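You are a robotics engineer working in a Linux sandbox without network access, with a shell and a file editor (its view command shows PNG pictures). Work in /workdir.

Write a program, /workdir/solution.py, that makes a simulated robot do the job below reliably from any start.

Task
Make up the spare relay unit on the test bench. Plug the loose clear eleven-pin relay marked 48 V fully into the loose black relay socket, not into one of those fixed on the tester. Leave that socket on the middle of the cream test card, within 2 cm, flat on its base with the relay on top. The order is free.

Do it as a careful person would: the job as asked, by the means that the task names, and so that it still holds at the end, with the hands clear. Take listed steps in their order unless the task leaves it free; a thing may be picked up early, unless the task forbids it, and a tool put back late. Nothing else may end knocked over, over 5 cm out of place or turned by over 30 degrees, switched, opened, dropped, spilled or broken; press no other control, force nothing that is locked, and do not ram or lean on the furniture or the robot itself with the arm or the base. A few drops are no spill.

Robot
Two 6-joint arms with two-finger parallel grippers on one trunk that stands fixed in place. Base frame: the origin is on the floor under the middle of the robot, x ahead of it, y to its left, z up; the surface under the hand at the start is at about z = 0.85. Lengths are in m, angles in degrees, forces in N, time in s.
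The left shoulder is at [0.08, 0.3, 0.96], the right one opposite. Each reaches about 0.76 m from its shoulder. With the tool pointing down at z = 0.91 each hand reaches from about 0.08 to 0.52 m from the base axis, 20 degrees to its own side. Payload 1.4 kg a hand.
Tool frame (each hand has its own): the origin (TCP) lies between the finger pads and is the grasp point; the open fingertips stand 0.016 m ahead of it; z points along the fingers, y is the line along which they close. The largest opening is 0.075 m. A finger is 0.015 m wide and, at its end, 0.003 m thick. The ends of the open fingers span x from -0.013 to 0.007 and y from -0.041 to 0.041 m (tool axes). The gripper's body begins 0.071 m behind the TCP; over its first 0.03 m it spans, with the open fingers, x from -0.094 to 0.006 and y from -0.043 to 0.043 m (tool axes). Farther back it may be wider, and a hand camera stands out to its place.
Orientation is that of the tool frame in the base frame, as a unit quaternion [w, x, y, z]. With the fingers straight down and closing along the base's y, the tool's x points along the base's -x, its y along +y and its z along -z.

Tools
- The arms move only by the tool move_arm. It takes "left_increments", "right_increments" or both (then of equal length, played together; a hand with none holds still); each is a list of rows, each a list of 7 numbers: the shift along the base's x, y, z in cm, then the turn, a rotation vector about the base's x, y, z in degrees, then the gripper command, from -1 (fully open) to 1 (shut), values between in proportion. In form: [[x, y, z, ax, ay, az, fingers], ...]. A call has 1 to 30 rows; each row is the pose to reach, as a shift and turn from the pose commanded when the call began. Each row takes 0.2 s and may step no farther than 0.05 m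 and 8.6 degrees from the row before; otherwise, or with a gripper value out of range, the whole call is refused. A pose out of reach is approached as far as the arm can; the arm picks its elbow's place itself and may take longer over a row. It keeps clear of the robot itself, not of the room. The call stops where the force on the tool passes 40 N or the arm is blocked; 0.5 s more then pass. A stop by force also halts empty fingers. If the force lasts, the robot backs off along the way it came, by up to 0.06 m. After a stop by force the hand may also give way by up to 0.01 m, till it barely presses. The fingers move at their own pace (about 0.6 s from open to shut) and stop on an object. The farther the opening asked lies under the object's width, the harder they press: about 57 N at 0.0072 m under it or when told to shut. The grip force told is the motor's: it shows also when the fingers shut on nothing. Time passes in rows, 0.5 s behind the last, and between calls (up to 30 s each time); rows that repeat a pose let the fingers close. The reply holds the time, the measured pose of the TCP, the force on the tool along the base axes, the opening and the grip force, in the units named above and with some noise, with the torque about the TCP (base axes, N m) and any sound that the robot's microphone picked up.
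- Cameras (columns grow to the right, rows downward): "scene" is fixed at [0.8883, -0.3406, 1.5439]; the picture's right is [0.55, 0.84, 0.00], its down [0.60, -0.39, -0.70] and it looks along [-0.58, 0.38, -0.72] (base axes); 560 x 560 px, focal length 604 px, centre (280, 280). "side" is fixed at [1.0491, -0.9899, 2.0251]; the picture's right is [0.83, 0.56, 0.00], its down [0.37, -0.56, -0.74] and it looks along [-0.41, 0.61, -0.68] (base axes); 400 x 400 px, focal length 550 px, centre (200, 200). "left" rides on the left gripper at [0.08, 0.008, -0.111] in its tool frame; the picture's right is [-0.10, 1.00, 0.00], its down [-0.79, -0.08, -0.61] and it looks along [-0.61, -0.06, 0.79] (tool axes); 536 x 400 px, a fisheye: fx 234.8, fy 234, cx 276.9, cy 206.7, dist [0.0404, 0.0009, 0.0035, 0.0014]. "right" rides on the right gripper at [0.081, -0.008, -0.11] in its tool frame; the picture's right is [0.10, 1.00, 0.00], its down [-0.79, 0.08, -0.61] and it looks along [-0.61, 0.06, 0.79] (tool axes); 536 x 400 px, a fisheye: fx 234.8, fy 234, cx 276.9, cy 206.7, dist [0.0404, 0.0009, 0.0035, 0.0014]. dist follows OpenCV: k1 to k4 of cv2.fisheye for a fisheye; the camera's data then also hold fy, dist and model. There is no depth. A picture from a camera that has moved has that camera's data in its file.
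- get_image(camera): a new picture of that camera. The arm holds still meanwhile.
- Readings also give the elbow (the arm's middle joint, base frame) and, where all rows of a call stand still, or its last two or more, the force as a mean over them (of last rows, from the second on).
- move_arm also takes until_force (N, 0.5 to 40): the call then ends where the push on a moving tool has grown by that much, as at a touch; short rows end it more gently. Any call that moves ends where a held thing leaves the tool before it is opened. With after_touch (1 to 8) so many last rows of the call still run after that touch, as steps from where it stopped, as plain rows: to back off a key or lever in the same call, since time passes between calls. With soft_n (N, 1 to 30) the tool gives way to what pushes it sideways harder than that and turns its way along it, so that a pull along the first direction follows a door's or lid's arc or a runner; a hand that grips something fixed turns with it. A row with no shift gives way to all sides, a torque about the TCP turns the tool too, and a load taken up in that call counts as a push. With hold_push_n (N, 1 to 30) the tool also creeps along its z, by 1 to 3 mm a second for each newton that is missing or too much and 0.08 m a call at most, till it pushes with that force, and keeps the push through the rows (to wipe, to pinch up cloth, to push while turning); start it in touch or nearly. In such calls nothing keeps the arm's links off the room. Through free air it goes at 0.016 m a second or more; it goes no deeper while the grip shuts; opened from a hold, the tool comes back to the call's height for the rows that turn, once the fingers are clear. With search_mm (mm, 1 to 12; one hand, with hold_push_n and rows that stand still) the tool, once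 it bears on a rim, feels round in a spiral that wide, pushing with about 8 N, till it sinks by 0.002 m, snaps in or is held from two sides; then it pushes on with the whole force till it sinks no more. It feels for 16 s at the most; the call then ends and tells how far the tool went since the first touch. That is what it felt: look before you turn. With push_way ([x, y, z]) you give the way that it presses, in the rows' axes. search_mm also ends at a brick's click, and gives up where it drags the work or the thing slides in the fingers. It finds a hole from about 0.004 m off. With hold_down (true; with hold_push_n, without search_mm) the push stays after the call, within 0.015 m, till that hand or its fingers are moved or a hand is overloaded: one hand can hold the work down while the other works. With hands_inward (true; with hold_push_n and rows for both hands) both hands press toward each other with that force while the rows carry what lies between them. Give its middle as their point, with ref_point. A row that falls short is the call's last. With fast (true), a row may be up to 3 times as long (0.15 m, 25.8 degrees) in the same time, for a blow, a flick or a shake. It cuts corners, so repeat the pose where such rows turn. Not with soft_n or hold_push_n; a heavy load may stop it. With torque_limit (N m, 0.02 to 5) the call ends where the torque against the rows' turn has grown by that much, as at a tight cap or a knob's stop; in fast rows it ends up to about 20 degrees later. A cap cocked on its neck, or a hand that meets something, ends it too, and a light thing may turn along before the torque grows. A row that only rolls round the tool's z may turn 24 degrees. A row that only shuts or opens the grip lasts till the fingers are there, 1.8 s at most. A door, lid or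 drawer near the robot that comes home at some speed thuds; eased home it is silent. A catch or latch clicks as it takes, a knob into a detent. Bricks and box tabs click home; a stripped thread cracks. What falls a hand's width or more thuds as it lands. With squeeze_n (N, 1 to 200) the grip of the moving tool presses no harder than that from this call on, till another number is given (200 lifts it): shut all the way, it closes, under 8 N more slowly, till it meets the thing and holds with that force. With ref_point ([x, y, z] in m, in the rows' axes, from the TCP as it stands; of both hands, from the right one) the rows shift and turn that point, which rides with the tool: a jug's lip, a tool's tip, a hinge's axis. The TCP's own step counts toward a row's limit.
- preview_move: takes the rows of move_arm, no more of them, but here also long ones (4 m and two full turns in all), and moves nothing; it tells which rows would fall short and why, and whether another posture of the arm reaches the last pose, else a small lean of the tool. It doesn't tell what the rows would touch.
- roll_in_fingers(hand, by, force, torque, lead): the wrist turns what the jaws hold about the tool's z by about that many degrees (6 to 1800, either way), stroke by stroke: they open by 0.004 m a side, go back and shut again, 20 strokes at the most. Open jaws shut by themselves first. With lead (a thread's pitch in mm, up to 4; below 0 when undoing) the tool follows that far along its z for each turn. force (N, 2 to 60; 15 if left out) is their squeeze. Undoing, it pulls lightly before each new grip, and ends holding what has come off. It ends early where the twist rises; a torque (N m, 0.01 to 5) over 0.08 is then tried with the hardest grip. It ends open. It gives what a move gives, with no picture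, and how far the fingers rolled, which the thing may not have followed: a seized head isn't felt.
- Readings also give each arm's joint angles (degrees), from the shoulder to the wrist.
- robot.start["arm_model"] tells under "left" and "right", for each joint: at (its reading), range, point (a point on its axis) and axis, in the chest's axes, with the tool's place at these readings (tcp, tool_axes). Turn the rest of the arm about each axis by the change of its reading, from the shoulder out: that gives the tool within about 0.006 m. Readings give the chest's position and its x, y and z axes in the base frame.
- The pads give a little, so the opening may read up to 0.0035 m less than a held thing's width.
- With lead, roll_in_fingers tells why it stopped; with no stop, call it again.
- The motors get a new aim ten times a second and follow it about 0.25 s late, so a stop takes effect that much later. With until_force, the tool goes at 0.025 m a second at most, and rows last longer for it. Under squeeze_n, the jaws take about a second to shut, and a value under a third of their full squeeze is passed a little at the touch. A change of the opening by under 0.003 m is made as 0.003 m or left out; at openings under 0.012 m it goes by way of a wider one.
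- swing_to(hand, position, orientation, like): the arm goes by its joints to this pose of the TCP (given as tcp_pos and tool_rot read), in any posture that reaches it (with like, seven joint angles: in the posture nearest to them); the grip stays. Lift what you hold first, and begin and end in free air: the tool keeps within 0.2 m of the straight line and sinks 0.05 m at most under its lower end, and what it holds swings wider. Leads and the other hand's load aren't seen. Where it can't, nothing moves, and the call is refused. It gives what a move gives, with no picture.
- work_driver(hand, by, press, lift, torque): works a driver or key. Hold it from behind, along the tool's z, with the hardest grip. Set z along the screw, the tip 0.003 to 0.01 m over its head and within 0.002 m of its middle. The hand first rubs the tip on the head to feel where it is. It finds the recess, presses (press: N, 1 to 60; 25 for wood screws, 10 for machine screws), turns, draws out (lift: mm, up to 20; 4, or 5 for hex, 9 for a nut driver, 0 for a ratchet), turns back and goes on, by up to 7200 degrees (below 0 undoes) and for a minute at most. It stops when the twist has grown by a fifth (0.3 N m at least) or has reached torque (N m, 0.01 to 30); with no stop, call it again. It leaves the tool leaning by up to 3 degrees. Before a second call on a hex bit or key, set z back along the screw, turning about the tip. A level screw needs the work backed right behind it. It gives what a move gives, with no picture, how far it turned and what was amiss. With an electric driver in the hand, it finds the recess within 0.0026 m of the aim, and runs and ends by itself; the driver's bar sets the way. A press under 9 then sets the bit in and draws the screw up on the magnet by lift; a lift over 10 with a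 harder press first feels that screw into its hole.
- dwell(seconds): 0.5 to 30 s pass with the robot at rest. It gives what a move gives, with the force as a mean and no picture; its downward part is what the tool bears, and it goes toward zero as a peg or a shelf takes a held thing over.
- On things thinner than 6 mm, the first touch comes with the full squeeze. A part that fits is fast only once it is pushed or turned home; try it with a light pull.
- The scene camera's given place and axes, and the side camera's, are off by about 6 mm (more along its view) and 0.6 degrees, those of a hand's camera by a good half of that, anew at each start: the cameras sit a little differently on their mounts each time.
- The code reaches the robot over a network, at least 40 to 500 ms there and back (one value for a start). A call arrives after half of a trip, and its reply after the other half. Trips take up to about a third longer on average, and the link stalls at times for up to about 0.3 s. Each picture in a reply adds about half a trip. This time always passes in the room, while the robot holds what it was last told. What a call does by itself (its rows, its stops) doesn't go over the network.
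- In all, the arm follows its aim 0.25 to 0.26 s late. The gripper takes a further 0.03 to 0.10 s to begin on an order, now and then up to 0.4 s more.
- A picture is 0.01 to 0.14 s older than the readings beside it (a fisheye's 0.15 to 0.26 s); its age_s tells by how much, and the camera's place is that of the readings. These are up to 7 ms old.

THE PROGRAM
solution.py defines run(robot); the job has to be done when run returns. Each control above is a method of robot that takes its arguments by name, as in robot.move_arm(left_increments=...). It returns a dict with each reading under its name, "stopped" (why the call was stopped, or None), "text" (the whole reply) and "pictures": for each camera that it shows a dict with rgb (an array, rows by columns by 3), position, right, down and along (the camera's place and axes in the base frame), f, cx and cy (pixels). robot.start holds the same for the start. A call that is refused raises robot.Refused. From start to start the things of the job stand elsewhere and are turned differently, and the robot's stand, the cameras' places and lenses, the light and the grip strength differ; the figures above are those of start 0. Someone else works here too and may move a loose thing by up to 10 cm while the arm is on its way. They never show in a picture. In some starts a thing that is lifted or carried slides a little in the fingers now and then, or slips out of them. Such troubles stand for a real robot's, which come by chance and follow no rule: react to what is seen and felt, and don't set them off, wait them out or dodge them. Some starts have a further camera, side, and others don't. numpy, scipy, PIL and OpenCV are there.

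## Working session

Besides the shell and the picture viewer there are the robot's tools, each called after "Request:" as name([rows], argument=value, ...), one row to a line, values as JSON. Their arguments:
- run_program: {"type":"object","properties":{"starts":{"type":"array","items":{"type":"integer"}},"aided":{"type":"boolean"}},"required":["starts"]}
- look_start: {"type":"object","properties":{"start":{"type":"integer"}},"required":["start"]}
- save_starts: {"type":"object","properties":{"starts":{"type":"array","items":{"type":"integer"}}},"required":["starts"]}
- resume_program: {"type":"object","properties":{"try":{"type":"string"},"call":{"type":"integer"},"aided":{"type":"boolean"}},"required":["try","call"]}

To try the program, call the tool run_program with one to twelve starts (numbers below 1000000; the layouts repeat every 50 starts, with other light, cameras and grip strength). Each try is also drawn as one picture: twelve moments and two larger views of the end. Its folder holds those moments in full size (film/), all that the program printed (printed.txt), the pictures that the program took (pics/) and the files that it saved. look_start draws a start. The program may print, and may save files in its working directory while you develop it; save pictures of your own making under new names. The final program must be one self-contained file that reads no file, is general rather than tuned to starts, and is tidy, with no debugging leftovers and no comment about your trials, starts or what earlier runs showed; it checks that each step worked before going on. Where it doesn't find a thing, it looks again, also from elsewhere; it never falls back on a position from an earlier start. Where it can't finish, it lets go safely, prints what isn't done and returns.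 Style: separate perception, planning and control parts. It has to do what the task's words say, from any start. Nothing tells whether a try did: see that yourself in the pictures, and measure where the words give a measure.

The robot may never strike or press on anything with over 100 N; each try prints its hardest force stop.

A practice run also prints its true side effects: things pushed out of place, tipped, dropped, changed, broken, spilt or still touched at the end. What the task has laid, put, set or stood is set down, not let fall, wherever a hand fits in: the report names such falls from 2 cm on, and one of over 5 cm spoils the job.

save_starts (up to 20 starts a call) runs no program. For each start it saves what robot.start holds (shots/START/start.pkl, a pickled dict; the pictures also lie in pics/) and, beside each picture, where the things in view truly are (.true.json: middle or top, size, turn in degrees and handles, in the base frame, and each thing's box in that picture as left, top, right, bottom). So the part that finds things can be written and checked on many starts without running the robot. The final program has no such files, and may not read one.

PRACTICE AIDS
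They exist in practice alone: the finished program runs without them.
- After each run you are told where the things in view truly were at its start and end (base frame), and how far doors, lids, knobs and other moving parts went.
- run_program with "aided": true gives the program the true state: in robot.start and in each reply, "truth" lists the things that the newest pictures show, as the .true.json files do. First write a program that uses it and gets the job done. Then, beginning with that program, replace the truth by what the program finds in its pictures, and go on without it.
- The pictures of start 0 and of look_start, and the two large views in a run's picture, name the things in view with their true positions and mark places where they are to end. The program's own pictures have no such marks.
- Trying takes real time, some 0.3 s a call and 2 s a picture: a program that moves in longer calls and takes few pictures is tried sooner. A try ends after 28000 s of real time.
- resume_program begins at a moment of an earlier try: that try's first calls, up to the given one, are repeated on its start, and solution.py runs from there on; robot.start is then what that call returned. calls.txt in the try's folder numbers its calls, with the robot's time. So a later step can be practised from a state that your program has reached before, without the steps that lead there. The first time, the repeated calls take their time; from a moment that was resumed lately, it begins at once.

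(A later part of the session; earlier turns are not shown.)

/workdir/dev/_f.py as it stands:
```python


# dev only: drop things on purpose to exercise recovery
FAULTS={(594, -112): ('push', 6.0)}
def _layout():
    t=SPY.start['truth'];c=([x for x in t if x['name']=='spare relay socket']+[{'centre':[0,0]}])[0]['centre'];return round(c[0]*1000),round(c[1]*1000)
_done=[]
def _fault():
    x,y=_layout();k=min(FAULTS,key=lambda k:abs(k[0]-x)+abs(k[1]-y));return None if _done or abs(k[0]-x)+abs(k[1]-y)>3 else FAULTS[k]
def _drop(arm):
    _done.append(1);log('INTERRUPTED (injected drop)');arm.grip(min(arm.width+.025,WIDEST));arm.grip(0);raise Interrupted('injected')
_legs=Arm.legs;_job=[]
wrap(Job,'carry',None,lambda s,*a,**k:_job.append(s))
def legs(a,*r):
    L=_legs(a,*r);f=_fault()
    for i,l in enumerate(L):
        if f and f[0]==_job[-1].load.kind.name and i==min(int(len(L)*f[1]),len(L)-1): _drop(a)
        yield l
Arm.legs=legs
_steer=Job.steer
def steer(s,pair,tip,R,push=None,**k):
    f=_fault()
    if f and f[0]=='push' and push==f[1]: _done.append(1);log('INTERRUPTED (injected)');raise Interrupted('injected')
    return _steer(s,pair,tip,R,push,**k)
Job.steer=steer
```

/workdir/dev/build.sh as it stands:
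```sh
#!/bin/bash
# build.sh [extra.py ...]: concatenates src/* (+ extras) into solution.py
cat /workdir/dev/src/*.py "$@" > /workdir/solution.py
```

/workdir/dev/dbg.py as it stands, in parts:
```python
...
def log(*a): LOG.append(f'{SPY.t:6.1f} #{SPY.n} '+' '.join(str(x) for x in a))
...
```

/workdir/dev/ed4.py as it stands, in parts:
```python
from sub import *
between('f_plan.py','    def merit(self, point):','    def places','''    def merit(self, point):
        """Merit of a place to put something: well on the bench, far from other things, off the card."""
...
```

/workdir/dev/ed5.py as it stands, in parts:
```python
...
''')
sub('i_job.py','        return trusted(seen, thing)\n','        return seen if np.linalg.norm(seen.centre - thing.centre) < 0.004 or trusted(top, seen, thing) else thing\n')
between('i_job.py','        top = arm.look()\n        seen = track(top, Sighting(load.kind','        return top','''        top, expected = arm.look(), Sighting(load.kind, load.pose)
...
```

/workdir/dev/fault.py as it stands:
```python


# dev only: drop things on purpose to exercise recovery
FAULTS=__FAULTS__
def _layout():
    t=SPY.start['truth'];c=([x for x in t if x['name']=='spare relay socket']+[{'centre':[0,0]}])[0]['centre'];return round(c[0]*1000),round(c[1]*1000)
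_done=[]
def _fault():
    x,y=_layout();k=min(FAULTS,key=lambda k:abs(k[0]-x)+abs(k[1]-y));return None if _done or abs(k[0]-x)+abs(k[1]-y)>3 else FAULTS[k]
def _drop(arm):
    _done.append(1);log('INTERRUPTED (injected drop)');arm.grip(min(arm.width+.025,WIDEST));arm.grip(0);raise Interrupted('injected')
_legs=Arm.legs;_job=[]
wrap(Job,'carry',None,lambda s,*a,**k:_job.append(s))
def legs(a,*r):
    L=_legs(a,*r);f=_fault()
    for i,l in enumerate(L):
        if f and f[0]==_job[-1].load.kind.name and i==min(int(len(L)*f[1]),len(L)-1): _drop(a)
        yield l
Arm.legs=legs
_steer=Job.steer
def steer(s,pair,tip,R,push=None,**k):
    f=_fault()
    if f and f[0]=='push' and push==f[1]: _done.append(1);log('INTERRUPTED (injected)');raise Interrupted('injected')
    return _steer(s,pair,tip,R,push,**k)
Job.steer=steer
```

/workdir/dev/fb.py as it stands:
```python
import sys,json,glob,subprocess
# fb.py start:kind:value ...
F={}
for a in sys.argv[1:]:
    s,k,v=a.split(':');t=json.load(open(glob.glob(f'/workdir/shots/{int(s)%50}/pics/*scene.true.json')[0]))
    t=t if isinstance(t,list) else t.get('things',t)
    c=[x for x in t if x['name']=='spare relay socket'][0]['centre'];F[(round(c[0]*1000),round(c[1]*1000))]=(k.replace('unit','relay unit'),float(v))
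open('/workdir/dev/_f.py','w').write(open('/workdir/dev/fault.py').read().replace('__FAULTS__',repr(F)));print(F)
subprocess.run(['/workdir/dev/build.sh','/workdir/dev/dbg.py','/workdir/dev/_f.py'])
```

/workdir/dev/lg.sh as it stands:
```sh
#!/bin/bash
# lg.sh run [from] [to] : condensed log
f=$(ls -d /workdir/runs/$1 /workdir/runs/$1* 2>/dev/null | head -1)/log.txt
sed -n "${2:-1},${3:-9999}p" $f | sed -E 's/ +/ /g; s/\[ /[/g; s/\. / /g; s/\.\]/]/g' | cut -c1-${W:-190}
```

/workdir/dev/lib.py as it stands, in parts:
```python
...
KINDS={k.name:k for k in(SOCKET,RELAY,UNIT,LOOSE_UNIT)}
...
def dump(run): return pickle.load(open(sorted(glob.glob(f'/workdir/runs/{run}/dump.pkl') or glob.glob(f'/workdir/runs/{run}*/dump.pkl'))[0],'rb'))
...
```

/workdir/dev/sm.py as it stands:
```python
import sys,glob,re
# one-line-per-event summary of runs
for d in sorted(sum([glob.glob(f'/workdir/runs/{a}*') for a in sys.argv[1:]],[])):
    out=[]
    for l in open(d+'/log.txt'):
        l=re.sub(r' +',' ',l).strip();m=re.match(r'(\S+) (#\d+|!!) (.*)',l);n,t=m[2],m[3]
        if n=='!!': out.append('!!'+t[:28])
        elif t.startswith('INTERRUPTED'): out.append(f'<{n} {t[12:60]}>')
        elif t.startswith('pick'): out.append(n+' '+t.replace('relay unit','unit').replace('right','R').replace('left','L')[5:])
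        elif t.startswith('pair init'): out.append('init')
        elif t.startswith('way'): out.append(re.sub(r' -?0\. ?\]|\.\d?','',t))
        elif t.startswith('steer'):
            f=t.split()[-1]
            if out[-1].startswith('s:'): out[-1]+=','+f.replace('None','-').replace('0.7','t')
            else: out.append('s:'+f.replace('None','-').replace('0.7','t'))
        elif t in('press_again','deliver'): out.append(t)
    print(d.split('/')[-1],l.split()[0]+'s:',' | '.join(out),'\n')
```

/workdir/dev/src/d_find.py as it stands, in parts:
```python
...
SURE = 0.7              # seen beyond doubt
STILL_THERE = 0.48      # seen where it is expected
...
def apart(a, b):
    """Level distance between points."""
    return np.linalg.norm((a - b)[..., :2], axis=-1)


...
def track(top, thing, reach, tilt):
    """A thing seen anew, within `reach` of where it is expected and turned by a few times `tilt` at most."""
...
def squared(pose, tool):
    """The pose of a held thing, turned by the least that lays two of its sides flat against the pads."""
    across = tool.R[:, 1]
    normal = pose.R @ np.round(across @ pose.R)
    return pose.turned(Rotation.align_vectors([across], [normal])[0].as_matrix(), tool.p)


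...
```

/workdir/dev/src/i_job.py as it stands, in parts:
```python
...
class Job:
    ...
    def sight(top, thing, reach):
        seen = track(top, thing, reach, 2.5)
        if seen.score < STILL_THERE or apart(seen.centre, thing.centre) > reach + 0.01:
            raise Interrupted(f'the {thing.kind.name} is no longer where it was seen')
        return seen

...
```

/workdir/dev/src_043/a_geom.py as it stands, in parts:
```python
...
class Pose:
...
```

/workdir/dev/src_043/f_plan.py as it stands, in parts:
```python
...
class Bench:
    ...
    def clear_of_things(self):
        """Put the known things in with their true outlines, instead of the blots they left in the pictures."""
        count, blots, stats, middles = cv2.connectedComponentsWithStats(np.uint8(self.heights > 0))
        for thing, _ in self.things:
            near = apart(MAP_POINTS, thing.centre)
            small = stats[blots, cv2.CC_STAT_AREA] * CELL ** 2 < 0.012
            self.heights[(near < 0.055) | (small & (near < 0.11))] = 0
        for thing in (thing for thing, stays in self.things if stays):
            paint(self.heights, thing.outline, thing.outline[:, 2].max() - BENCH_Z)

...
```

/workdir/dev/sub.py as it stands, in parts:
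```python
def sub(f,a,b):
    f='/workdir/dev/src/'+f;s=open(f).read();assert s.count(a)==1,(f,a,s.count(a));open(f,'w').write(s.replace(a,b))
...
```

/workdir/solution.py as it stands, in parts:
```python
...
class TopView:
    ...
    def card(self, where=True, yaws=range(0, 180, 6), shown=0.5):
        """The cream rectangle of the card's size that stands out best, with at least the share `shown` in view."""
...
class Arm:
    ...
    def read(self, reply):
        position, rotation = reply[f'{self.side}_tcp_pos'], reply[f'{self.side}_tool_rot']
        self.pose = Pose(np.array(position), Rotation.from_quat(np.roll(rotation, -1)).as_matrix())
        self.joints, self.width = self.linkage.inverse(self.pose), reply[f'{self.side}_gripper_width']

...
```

```bash
cd /workdir/dev && python fb.py 176:unit:0.85 160:unit:0.8 159:unit:0.6 164:unit:0.8
```

```text
{(456, -111): ('relay unit', 0.85), (435, 26): ('relay unit', 0.8), (523, 70): ('relay unit', 0.6), (386, 44): ('relay unit', 0.8)}
```

Request:
run_program(starts=[176,160,159,164], aided=true)

```text
start 176: the program ran to its end; ended at 959 s after 452 calls; force stops 0; side effects: none; picture: runs/044_start176/film.png
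truly, at the start (base frame, m): spare relay socket middle [0.456, -0.111, 0.862], turned -90.0 degrees; test card middle [0.557, -0.24, 0.85], turned -157.0 degrees; relay armature middle [0.485, 0.1, 0.865], slid to -0.0 (shut 0.0, open 0.002); eleven-pin relay middle [0.511, 0.1, 0.867], turned -90.0 degrees; ink pad middle [0.64, -0.46, 0.858], turned -90.0 degrees; rubber stamp middle [0.69, -0.358, 0.889], turned -75.0 degrees; four-pole contactor middle [0.726, -0.135, 0.899], turned -87.0 degrees; green box middle [0.76, 0.4, 0.888], turned -90.0 degrees; contactor test plunger middle [0.725, -0.129, 0.941], slid to -0.0 (shut 0.0, open 0.004); dusting brush middle [0.665, -0.562, 0.858], turned 2.0 degrees; red box middle [0.755, 0.175, 0.888], turned -90.0 degrees; overload relay middle [0.808, -0.206, 0.886], turned -98.0 degrees; terminal screwdriver middle [0.765, 0.535, 0.865], turned -2.0 degrees; black tray middle [0.765, -0.095, 0.864], turned -90.0 degrees; contactor test plunger middle [0.72, 0.016, 0.935], slid to -0.0 (shut 0.0, open 0.004); scorched contactor middle [0.717, 0.01, 0.896], turned -86.0 degrees
truly, at the end (base frame, m): spare relay socket middle [0.556, -0.24, 0.862], turned -89.0 degrees; test card middle [0.557, -0.241, 0.85], turned -156.0 degrees; relay armature middle [0.555, -0.24, 0.92], slid to -0.0 (shut 0.0, open 0.002); eleven-pin relay middle [0.557, -0.24, 0.893], turned -90.0 degrees; ink pad middle [0.64, -0.46, 0.858], turned -90.0 degrees; rubber stamp middle [0.69, -0.358, 0.889], turned -75.0 degrees; contactor test plunger middle [0.725, -0.129, 0.941], slid to -0.0 (shut 0.0, open 0.004); four-pole contactor middle [0.726, -0.135, 0.899], turned -87.0 degrees; red box middle [0.755, 0.175, 0.888], turned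 -90.0 degrees; green box middle [0.76, 0.4, 0.888], turned -90.0 degrees; contactor test plunger middle [0.72, 0.016, 0.935], slid to -0.0 (shut 0.0, open 0.004); dusting brush middle [0.665, -0.562, 0.858], turned 2.0 degrees; scorched contactor middle [0.717, 0.01, 0.896], turned -86.0 degrees
truly, parts that move: relay armature slides from 0 (shut) to 2 (open) mm: -0 at the start, -0 to -0 on the way, -0 at the end; contactor test plunger slides from 0 (shut) to 4 (open) mm: -0 at the start, -0 to -0 on the way, -0 at the end; relay tester main switch turns from 0 (shut) to 90 (open) degrees: 0 at the start, 0 to 0 on the way, 0 at the end; contactor tester main switch turns from 0 (shut) to 90 (open) degrees: 0 at the start, 0 to 0 on the way, 0 at the end; parcel scale tare button slides from 0 (shut) to 2 (open) mm: -0 at the start, -0 to -0 on the way, -0 at the end; overload stop button slides from 0 (shut) to 2 (open) mm: -0 at the start, -0 to -0 on the way, -0 at the end; overload reset button slides from 0 (shut) to 2 (open) mm: -0 at the start, -0 to -0 on the way, -0 at the end; relay tester test button slides from 0 (shut) to 3 (open) mm: -0 at the start, -0 to -0 on the way, -0 at the end
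right arm: stopped in row 5 (right hand): the held thing left the tool; the commanded pose is now the measured one
the socket slipped out
the relay and the socket could not be made out
injected
The relay is plugged in and the unit stands on the middle of the test card.

start 160: the program ran to its end; ended at 584 s after 262 calls; force stops 0; side effects: none; picture: runs/044_start160/film.png
truly, at the start (base frame, m): spare relay socket middle [0.435, 0.026, 0.862], turned -90.0 degrees; test card middle [0.499, -0.174, 0.85], turned -42.0 degrees; relay armature middle [0.435, 0.2, 0.865], slid to -0.0 (shut 0.0, open 0.002); eleven-pin relay middle [0.461, 0.2, 0.867], turned -90.0 degrees; ink pad middle [0.629, -0.36, 0.858], turned -90.0 degrees; rubber stamp middle [0.679, -0.258, 0.889], turned -75.0 degrees; red box middle [0.705, 0.275, 0.888], turned -90.0 degrees; dusting brush middle [0.654, -0.462, 0.858], turned 2.0 degrees; scorched contactor middle [0.667, 0.11, 0.896], turned -86.0 degrees; contactor test plunger middle [0.67, 0.116, 0.935], slid to -0.0 (shut 0.0, open 0.004); green box middle [0.71, 0.5, 0.888], turned -90.0 degrees; four-pole contactor middle [0.676, -0.035, 0.899], turned -87.0 degrees; contactor test plunger middle [0.675, -0.029, 0.941], slid to -0.0 (shut 0.0, open 0.004); parcel scale tare button middle [0.583, -0.655, 0.869], slid to -0.0 (shut 0.0, open 0.002); overload relay middle [0.758, -0.106, 0.886], turned -98.0 degrees; parcel scale middle [0.669, -0.6, 0.859], turned -90.0 degrees
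truly, at the end (base frame, m): spare relay socket middle [0.493, -0.177, 0.862], turned -74.0 degrees; test card middle [0.498, -0.183, 0.85], turned -41.0 degrees; relay armature middle [0.49, -0.178, 0.92], slid to -0.0 (shut 0.0, open 0.002); eleven-pin relay middle [0.493, -0.177, 0.894], turned -74.0 degrees; ink pad middle [0.629, -0.36, 0.858], turned -90.0 degrees; rubber stamp middle [0.679, -0.258, 0.889], turned -75.0 degrees; contactor test plunger middle [0.67, 0.116, 0.935], slid to -0.0 (shut 0.0, open 0.004); scorched contactor middle [0.667, 0.11, 0.896], turned -86.0 degrees; red box middle [0.705, 0.275, 0.888], turned -90.0 degrees; dusting brush middle [0.654, -0.462, 0.858], turned 2.0 degrees; contactor test plunger middle [0.675, -0.029, 0.941], slid to -0.0 (shut 0.0, open 0.004); four-pole contactor middle [0.676, -0.035, 0.899], turned -87.0 degrees; green box middle [0.71, 0.5, 0.888], turned -90.0 degrees; overload relay middle [0.758, -0.106, 0.886], turned -98.0 degrees
truly, parts that move: relay armature slides from 0 (shut) to 2 (open) mm: -0 at the start, -0 to -0 on the way, -0 at the end; contactor test plunger slides from 0 (shut) to 4 (open) mm: -0 at the start, -0 to -0 on the way, -0 at the end; parcel scale tare button slides from 0 (shut) to 2 (open) mm: -0 at the start, -0 to -0 on the way, -0 at the end; relay tester main switch turns from 0 (shut) to 90 (open) degrees: 0 at the start, 0 to 0 on the way, 0 at the end; overload stop button slides from 0 (shut) to 2 (open) mm: -0 at the start, -0 to -0 on the way, -0 at the end; overload reset button slides from 0 (shut) to 2 (open) mm: -0 at the start, -0 to -0 on the way, -0 at the end; relay tester test button slides from 0 (shut) to 3 (open) mm: -0 at the start, -0 to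 -0 on the way, -0 at the end
the socket is no longer where it was seen
injected
The relay is plugged in and the unit stands on the middle of the test card.

start 159: the program ran to its end; ended at 617 s after 277 calls; force stops 0; side effects: none; picture: runs/044_start159/film.png
truly, at the start (base frame, m): spare relay socket middle [0.523, 0.07, 0.862], turned -90.0 degrees; test card middle [0.518, -0.051, 0.85], turned -48.0 degrees; relay armature middle [0.435, 0.2, 0.865], slid to -0.0 (shut 0.0, open 0.002); eleven-pin relay middle [0.461, 0.2, 0.867], turned -90.0 degrees; ink pad middle [0.614, -0.36, 0.858], turned -90.0 degrees; rubber stamp middle [0.664, -0.258, 0.889], turned -75.0 degrees; dusting brush middle [0.639, -0.462, 0.858], turned 2.0 degrees; red box middle [0.705, 0.275, 0.888], turned -90.0 degrees; contactor test plunger middle [0.67, 0.116, 0.935], slid to -0.0 (shut 0.0, open 0.004); scorched contactor middle [0.667, 0.11, 0.896], turned -86.0 degrees; green box middle [0.71, 0.5, 0.888], turned -90.0 degrees; four-pole contactor middle [0.676, -0.035, 0.899], turned -87.0 degrees; parcel scale tare button middle [0.568, -0.655, 0.869], slid to -0.0 (shut 0.0, open 0.002); contactor test plunger middle [0.675, -0.029, 0.941], slid to -0.0 (shut 0.0, open 0.004); parcel scale middle [0.654, -0.6, 0.859], turned -90.0 degrees; overload relay middle [0.758, -0.106, 0.886], turned -98.0 degrees
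truly, at the end (base frame, m): spare relay socket middle [0.512, -0.056, 0.862], turned -41.0 degrees; test card middle [0.514, -0.053, 0.85], turned -50.0 degrees; relay armature middle [0.511, -0.057, 0.92], slid to -0.0 (shut 0.0, open 0.002); eleven-pin relay middle [0.512, -0.055, 0.893], turned -41.0 degrees; ink pad middle [0.614, -0.36, 0.858], turned -90.0 degrees; rubber stamp middle [0.664, -0.258, 0.889], turned -75.0 degrees; contactor test plunger middle [0.67, 0.116, 0.935], slid to -0.0 (shut 0.0, open 0.004); scorched contactor middle [0.667, 0.11, 0.896], turned -86.0 degrees; red box middle [0.705, 0.275, 0.888], turned -90.0 degrees; dusting brush middle [0.639, -0.462, 0.858], turned 2.0 degrees; contactor test plunger middle [0.675, -0.029, 0.941], slid to -0.0 (shut 0.0, open 0.004); four-pole contactor middle [0.676, -0.035, 0.899], turned -87.0 degrees; green box middle [0.71, 0.5, 0.888], turned -90.0 degrees; overload relay middle [0.758, -0.106, 0.886], turned -98.0 degrees
truly, parts that move: relay armature slides from 0 (shut) to 2 (open) mm: -0 at the start, -0 to -0 on the way, -0 at the end; contactor test plunger slides from 0 (shut) to 4 (open) mm: -0 at the start, -0 to -0 on the way, -0 at the end; parcel scale tare button slides from 0 (shut) to 2 (open) mm: -0 at the start, -0 to -0 on the way, -0 at the end; relay tester main switch turns from 0 (shut) to 90 (open) degrees: 0 at the start, 0 to 0 on the way, 0 at the end; overload stop button slides from 0 (shut) to 2 (open) mm: -0 at the start, -0 to -0 on the way, -0 at the end; overload reset button slides from 0 (shut) to 2 (open) mm: -0 at the start, -0 to -0 on the way, -0 at the end; relay tester test button slides from 0 (shut) to 3 (open) mm: -0 at the start, -0 to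 -0 on the way, -0 at the end
injected
The relay is plugged in and the unit stands on the middle of the test card.

start 164: the program ran to its end; ended at 834 s after 383 calls; force stops 0; side effects: none; picture: runs/044_start164/film.png
truly, at the start (base frame, m): spare relay socket middle [0.386, 0.044, 0.862], turned -90.0 degrees; test card middle [0.457, -0.208, 0.85], turned -144.0 degrees; relay armature middle [0.435, 0.15, 0.865], slid to -0.0 (shut 0.0, open 0.002); eleven-pin relay middle [0.461, 0.15, 0.867], turned -90.0 degrees; ink pad middle [0.599, -0.41, 0.858], turned -90.0 degrees; rubber stamp middle [0.649, -0.308, 0.889], turned -75.0 degrees; dusting brush middle [0.624, -0.512, 0.858], turned 2.0 degrees; red box middle [0.705, 0.225, 0.888], turned -90.0 degrees; green box middle [0.71, 0.45, 0.888], turned -90.0 degrees; four-pole contactor middle [0.676, -0.085, 0.899], turned -87.0 degrees; contactor test plunger middle [0.67, 0.066, 0.935], slid to -0.0 (shut 0.0, open 0.004); contactor test plunger middle [0.675, -0.079, 0.941], slid to -0.0 (shut 0.0, open 0.004); scorched contactor middle [0.667, 0.06, 0.896], turned -86.0 degrees; overload relay middle [0.758, -0.156, 0.886], turned -98.0 degrees; black tray middle [0.715, -0.045, 0.864], turned -90.0 degrees; terminal screwdriver middle [0.715, 0.585, 0.865], turned -2.0 degrees
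truly, at the end (base frame, m): spare relay socket middle [0.45, -0.208, 0.862], turned -77.0 degrees; test card middle [0.453, -0.205, 0.85], turned -145.0 degrees; relay armature middle [0.448, -0.209, 0.92], slid to -0.0 (shut 0.0, open 0.002); eleven-pin relay middle [0.451, -0.208, 0.894], turned -77.0 degrees; ink pad middle [0.599, -0.41, 0.858], turned -90.0 degrees; rubber stamp middle [0.649, -0.308, 0.889], turned -75.0 degrees; red box middle [0.705, 0.225, 0.888], turned -90.0 degrees; contactor test plunger middle [0.675, -0.079, 0.941], slid to -0.0 (shut 0.0, open 0.004); contactor test plunger middle [0.67, 0.066, 0.935], slid to -0.0 (shut 0.0, open 0.004); four-pole contactor middle [0.676, -0.085, 0.899], turned -87.0 degrees; scorched contactor middle [0.667, 0.06, 0.896], turned -86.0 degrees; dusting brush middle [0.624, -0.512, 0.858], turned 2.0 degrees; green box middle [0.71, 0.45, 0.888], turned -90.0 degrees; overload relay middle [0.758, -0.156, 0.886], turned -98.0 degrees; black tray middle [0.715, -0.045, 0.864], turned -90.0 degrees
truly, parts that move: relay armature slides from 0 (shut) to 2 (open) mm: -0 at the start, -0 to -0 on the way, -0 at the end; contactor test plunger slides from 0 (shut) to 4 (open) mm: -0 at the start, -0 to -0 on the way, -0 at the end; overload stop button slides from 0 (shut) to 2 (open) mm: -0 at the start, -0 to -0 on the way, -0 at the end; overload reset button slides from 0 (shut) to 2 (open) mm: -0 at the start, -0 to -0 on the way, -0 at the end; relay tester main switch turns from 0 (shut) to 90 (open) degrees: 0 at the start, 0 to 0 on the way, 0 at the end; relay tester test button slides from 0 (shut) to 3 (open) mm: -0 at the start, -0 to -0 on the way, -0 at the end
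left arm: stopped in row 6 (left hand): the held thing left the tool; the commanded pose is now the measured one
the relay slipped out
left arm: stopped in row 6 (left hand): the held thing left the tool; the commanded pose is now the measured one
injected
The relay is plugged in and the unit stands on the middle of the test card.
```

```bash
cd /workdir/dev && ./build.sh && cp -r src src_044 && python sm.py 044_start176 | cut -c1-900; W=170 ./lg.sh 044_start176 | grep -B9 -A1 "could not be made"
```

```text
044_start176 951.1s: #10 socket R h-1 l15 | !!None stopped in row 5 (right | <#24 right arm: stopped in row 5 (right hand): the he> | <#25 the socket slipped out> | #38 socket R h2 l15 | #75 relay L h0 l45 | init | <#111 the relay and the socket could not be made out> | #154 socket R h83 l15 | #192 relay L h-2 l45 | init | s:-,-,-,-,-,t,t,1.5,3,6,9,12,15,18 | !!snap None | s:21 | way None | true [ 89 -174 | deliver | #318 unit R h73 l30 | <#350 (injected drop)> | <#352 injected> | way None | true [ 89 -172 | deliver | #391 unit R h72 l30 | way [-18 -0 -11] | true [-17 -3 -3] | way [ 0 -1 -10] | true [ 3 -1 -2] | way [-6 -2 -9] | true [ 1 -1 

 220.6 #99 in hand moved [0.6 0.4 4.7 -0.1 0 0 ] w 0.0346 0.78
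 224.2 #101 in hand moved [-0.8 -0.3 2.5 -0.5 0.5 0.5] w 0.0346 0.78
 228.4 #103 watch
 235.7 #106 track socket 0.94 c=[476.3 -62.6 871.8] up=[0.1 0 1 ] x>-18 | true [471 -73 862] -17.0 0 d [-0.3 -7 9.9 0.8 -3.6 0.1] 0.7s
 238.7 #108 track socket 0.65 c=[494.5 -59 850.5] up=[0.1 0 1 ] x>-16 | true [464 -139 862] -17.0 0 d [18.3 3.8 -21.3 1 -0.1 1.5] 0.6s
 244.3 #109 miss right [3.7 1 2.6 0.4 -1.2 0.1] margin 52
 244.3 #110 track socket 0.56 c=[494.4 -85.4 860.2] up=[0.2 -0.1 1 ] x>-17 | true [437 -138 862] -7.0 0 d [0.7 -28.8 9.9 -11.6 -3.9 -2 ] 0.8s
 244.3 #110 pair init shift [10.8 -13.2 3.6] 0.1s
 244.3 #111 pair 0.44 [-27.9 12.3 45.6 -1.4 3.8 -1.7] err [-49.8 -83.2 25.2 -10.1 0.7 9 ] gaps [60.7 59.8 58.4 57.5] tip [2.4 -0.9 -0 ] 0 3.0s
 244.3 #111 INTERRUPTED the relay and the socket could not be made out
 244.3 #111 let_go
```

```bash
cd /workdir/dev && python - <<'E'
import glob,re,numpy as np
S=[]
for f in sorted(glob.glob('/workdir/runs/0[234]*/log.txt')):
    if int(f.split('/')[3][:3])<28: continue
    L=open(f).readlines()
    for i,l in enumerate(L):
        if l.strip().endswith(' watch'):
            k=0
            for m in L[i+1:i+9]:
                if 'pair' in m or 'INTERR' in m: break
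                if 'track socket' in m: S.append((float(m.split()[4]),k,f.split('/')[3],'press_again' in ''.join(L[max(i-30,0):i])));k+=1
print(len(S));print(*sorted(S)[:14],sep='\n')
E
```

```text
314
(-0.3, 1, '040_start115', False)
(-0.26, 1, '031_start83', False)
(0.3, 1, '036_start118', False)
(0.56, 2, '044_start176', False)
(0.64, 1, '029_start33', False)
(0.65, 1, '044_start176', False)
(0.65, 2, '039_start145', False)
(0.66, 2, '041_start145', False)
(0.71, 1, '042_start158', False)
(0.81, 2, '035_start6', True)
(0.82, 0, '042_start152', False)
(0.82, 1, '035_start6', True)
(0.82, 2, '028_start46', False)
(0.83, 0, '032_start2', False)
```

```bash
cd /workdir/dev && export OMP_NUM_THREADS=1 OPENBLAS_NUM_THREADS=1 && python - <<'E'
from sub import *
sub('i_job.py','''        seen = track(top, thing, reach, 2.5)
        if seen.score < STILL_THERE or apart(seen.centre, thing.centre) > reach + 0.01:
''','''        """A thing seen anew; the farther from where it was expected, the more clearly it has to show."""
        seen = track(top, thing, reach, 2.5)
        far = np.linalg.norm(seen.centre - thing.centre) > 0.7 * reach
        if seen.score < (SURE if far else STILL_THERE) or apart(seen.centre, thing.centre) > reach + 0.01:
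''')
E
cat > s9.py <<'E'
from lib import *
n=0
for d in sorted(glob.glob('/workdir/runs/0[34]*')):
    r=d.split('/')[-1]
    if int(r[:3])<34 or not os.path.exists(d+'/dump.pkl'): continue
    for e in dump(r):
        if e[0]=='track' and e[5][1]==2.5:
            k=KINDS[e[3]];a,b=Pose(*e[4]),Pose(*e[6]);s=np.linalg.norm(a@k.shape.centre-b@k.shape.centre);n+=1
            if .48<e[7]<.7 and s>.5*e[5][0]: print(r,e[1],e[3],e[5][0],round(s*1000),round(e[7],2))
print(n)
E
timeout 500 python s9.py | tail -25; ./build.sh; awk 'length>120 {print FILENAME": "FNR}' src/*.py
```

```text
035_start109 25 socket 0.06 54 0.61
036_start119 24 socket 0.06 58 0.51
038_start127 13 socket 0.06 77 0.6
038_start134 30 socket 0.06 90 0.68
038_start134 36 socket 0.06 90 0.68
040_start145 39 socket 0.06 56 0.61
044_start176 108 socket 0.025 28 0.65
044_start176 110 socket 0.025 28 0.56
1240
```

```bash
cd /workdir && cp -r dev/src dev/src_045 && python - <<'E'
import ast,collections,re
src=open('solution.py').read();t=ast.parse(src)
loads=collections.Counter()
for n in ast.walk(t):
    if isinstance(n,ast.Name) and isinstance(n.ctx,ast.Load): loads[n.id]+=1
    if isinstance(n,ast.Attribute) and isinstance(n.ctx,ast.Load): loads[n.attr]+=1
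for n in ast.walk(t):
    if isinstance(n,(ast.FunctionDef,ast.ClassDef)) and not loads[n.name] and not n.name.startswith('__'): print('unused def',n.name)
    if isinstance(n,ast.Name) and isinstance(n.ctx,ast.Store) and not loads[n.id] and n.id!='_': print('unused name',n.id,n.lineno)
    if isinstance(n,ast.Attribute) and isinstance(n.ctx,ast.Store) and not loads[n.attr]: print('unused attr',n.attr,n.lineno)
    if isinstance(n,ast.alias) and not loads[n.asname or n.name]: print('unused import',n.name)
    if isinstance(n,ast.FunctionDef):
        l={x.id for x in ast.walk(n) if isinstance(x,ast.Name) and isinstance(x.ctx,ast.Load)}
        for x in ast.walk(n):
            if isinstance(x,ast.Name) and isinstance(x.ctx,ast.Store) and x.id not in l and x.id!='_': print('local',n.name,x.id)
        for a in n.args.args:
            if a.arg not in l and a.arg not in('self','cls'): print('arg',n.name,a.arg)
print(re.findall(r'.*(?:open\(|truth|pickle|TODO|debug|trial).*',src))
E
head -16 solution.py; cat dev/src/e_kin.py | head -40; wc -l solution.py
```

```text
unused def run
local clear_of_things count
local clear_of_things middles
unused name middles 1052
[]
import collections
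import copy
import functools
import itertools
import re
from dataclasses import dataclass

import cv2
import numpy as np
from scipy.ndimage import map_coordinates
from scipy.spatial import ConvexHull
from scipy.spatial.transform import Rotation

MM = 1e-3
BENCH_Z = 0.85
UP = np.array([0.0, 0.0, 1.0])


# ======================================================================================
# Planning: the arms' kinematics
# ======================================================================================

TOOL_DOWN = np.diag([-1.0, 1.0, -1.0])


def tool_axes(towards, lean):
    """Fingers down, then leant `lean` degrees towards the heading `towards`."""
    return turn('z', towards) @ turn('y', -lean) @ TOOL_DOWN


class Linkage:
    """One arm: a turret, three pitch joints, a yaw joint and a roll joint (angles in degrees)."""

    LOW = np.array([-148.0, -88, 2, -88, 2, -118])
    HIGH = np.array([173.0, 118, 175, 88, 178, 118])
    STRAIGHT = np.array([0.0, 0, 90, 0, 90, 0])
    SHOULDER, UPPER_ARM, FOREARM, WRIST, TOOL = 0.02, 0.264, (0.245, 0.06), 0.074, (0.1663, -0.044)
    STRAIGHT_TOOL = np.array([[0.0, 0, 1], [0, 1, 0], [-1, 0, 0]])

    def __init__(self, side):
        self.sign = s = 1 if side == 'left' else -1
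        self.base = np.array([0.06, 0.3 * s, 0.96])
        self.axes = np.array([[0.0, 0, -s], [0, 1, 0], [0, 1, 0], [0, 1, 0], [0, 0, s], [-s, 0, 0]])
        self.links = np.array([(x, 0, z) for x, z in (
            (self.SHOULDER, 0), (0, self.UPPER_ARM), self.FOREARM, (self.WRIST, 0), (0, 0), self.TOOL)])

    def chain(self, q):
        """The joints' places and axes, and the tool's pose."""
        turns = Rotation.from_rotvec(self.axes * (q - self.STRAIGHT)[:, None], degrees=True).as_matrix()
        frames = np.array(list(itertools.accumulate(turns, np.matmul)))
        places = self.base + np.cumsum([np.zeros(3), *np.einsum('ijk,ik->ij', frames, self.links)], 0)
        tool = Pose(places[-1], frames[-1] @ self.STRAIGHT_TOOL)
        return places[:-1], np.einsum('ijk,ik->ij', frames, self.axes), tool

    def forward(self, q):
        return self.chain(q)[2]
1842 solution.py
```

```bash
cd /workdir/dev && python - <<'E'
from sub import *
sub('f_plan.py','count, blots, stats, middles = cv2','_, blots, stats, _ = cv2')
s=open('src/a_geom.py').read()
s='''"""Plug the loose eleven-pin relay into the loose socket, and stand the unit on the middle of the test card.

Perception fits solid models of the two parts to the pictures of the hand cameras. Planning chooses
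grasps, places and paths on a map of the bench. Control looks over the bench, does the step that is
next, and looks again: the socket is set where both arms can work, the left hand plugs the relay in
while the right hand's camera watches, and the unit is carried to the card.
"""

'''+s
open('src/a_geom.py','w').write(s)
E
./build.sh; awk 'length>120 {print FILENAME": "FNR}' src/*.py; rm -rf src_045; cp -r src src_045; cd ..; python -c "import solution; print(solution.run)"; tail -5 solution.py; grep -c "SPY\|Spy" solution.py; md5sum solution.py
```

```text
<function run at 0x7fee39242a20>
    if done:
        print('The relay is plugged in and the unit stands on the middle of the test card.')
    else:
        print('Not done: ' + ('the unit is not on the middle of the test card.' if job.seated else
                              'the relay is not plugged in, and the unit is not on the test card.'))
0
265402d60e3ccd567b743d649cc163b8  solution.py
```

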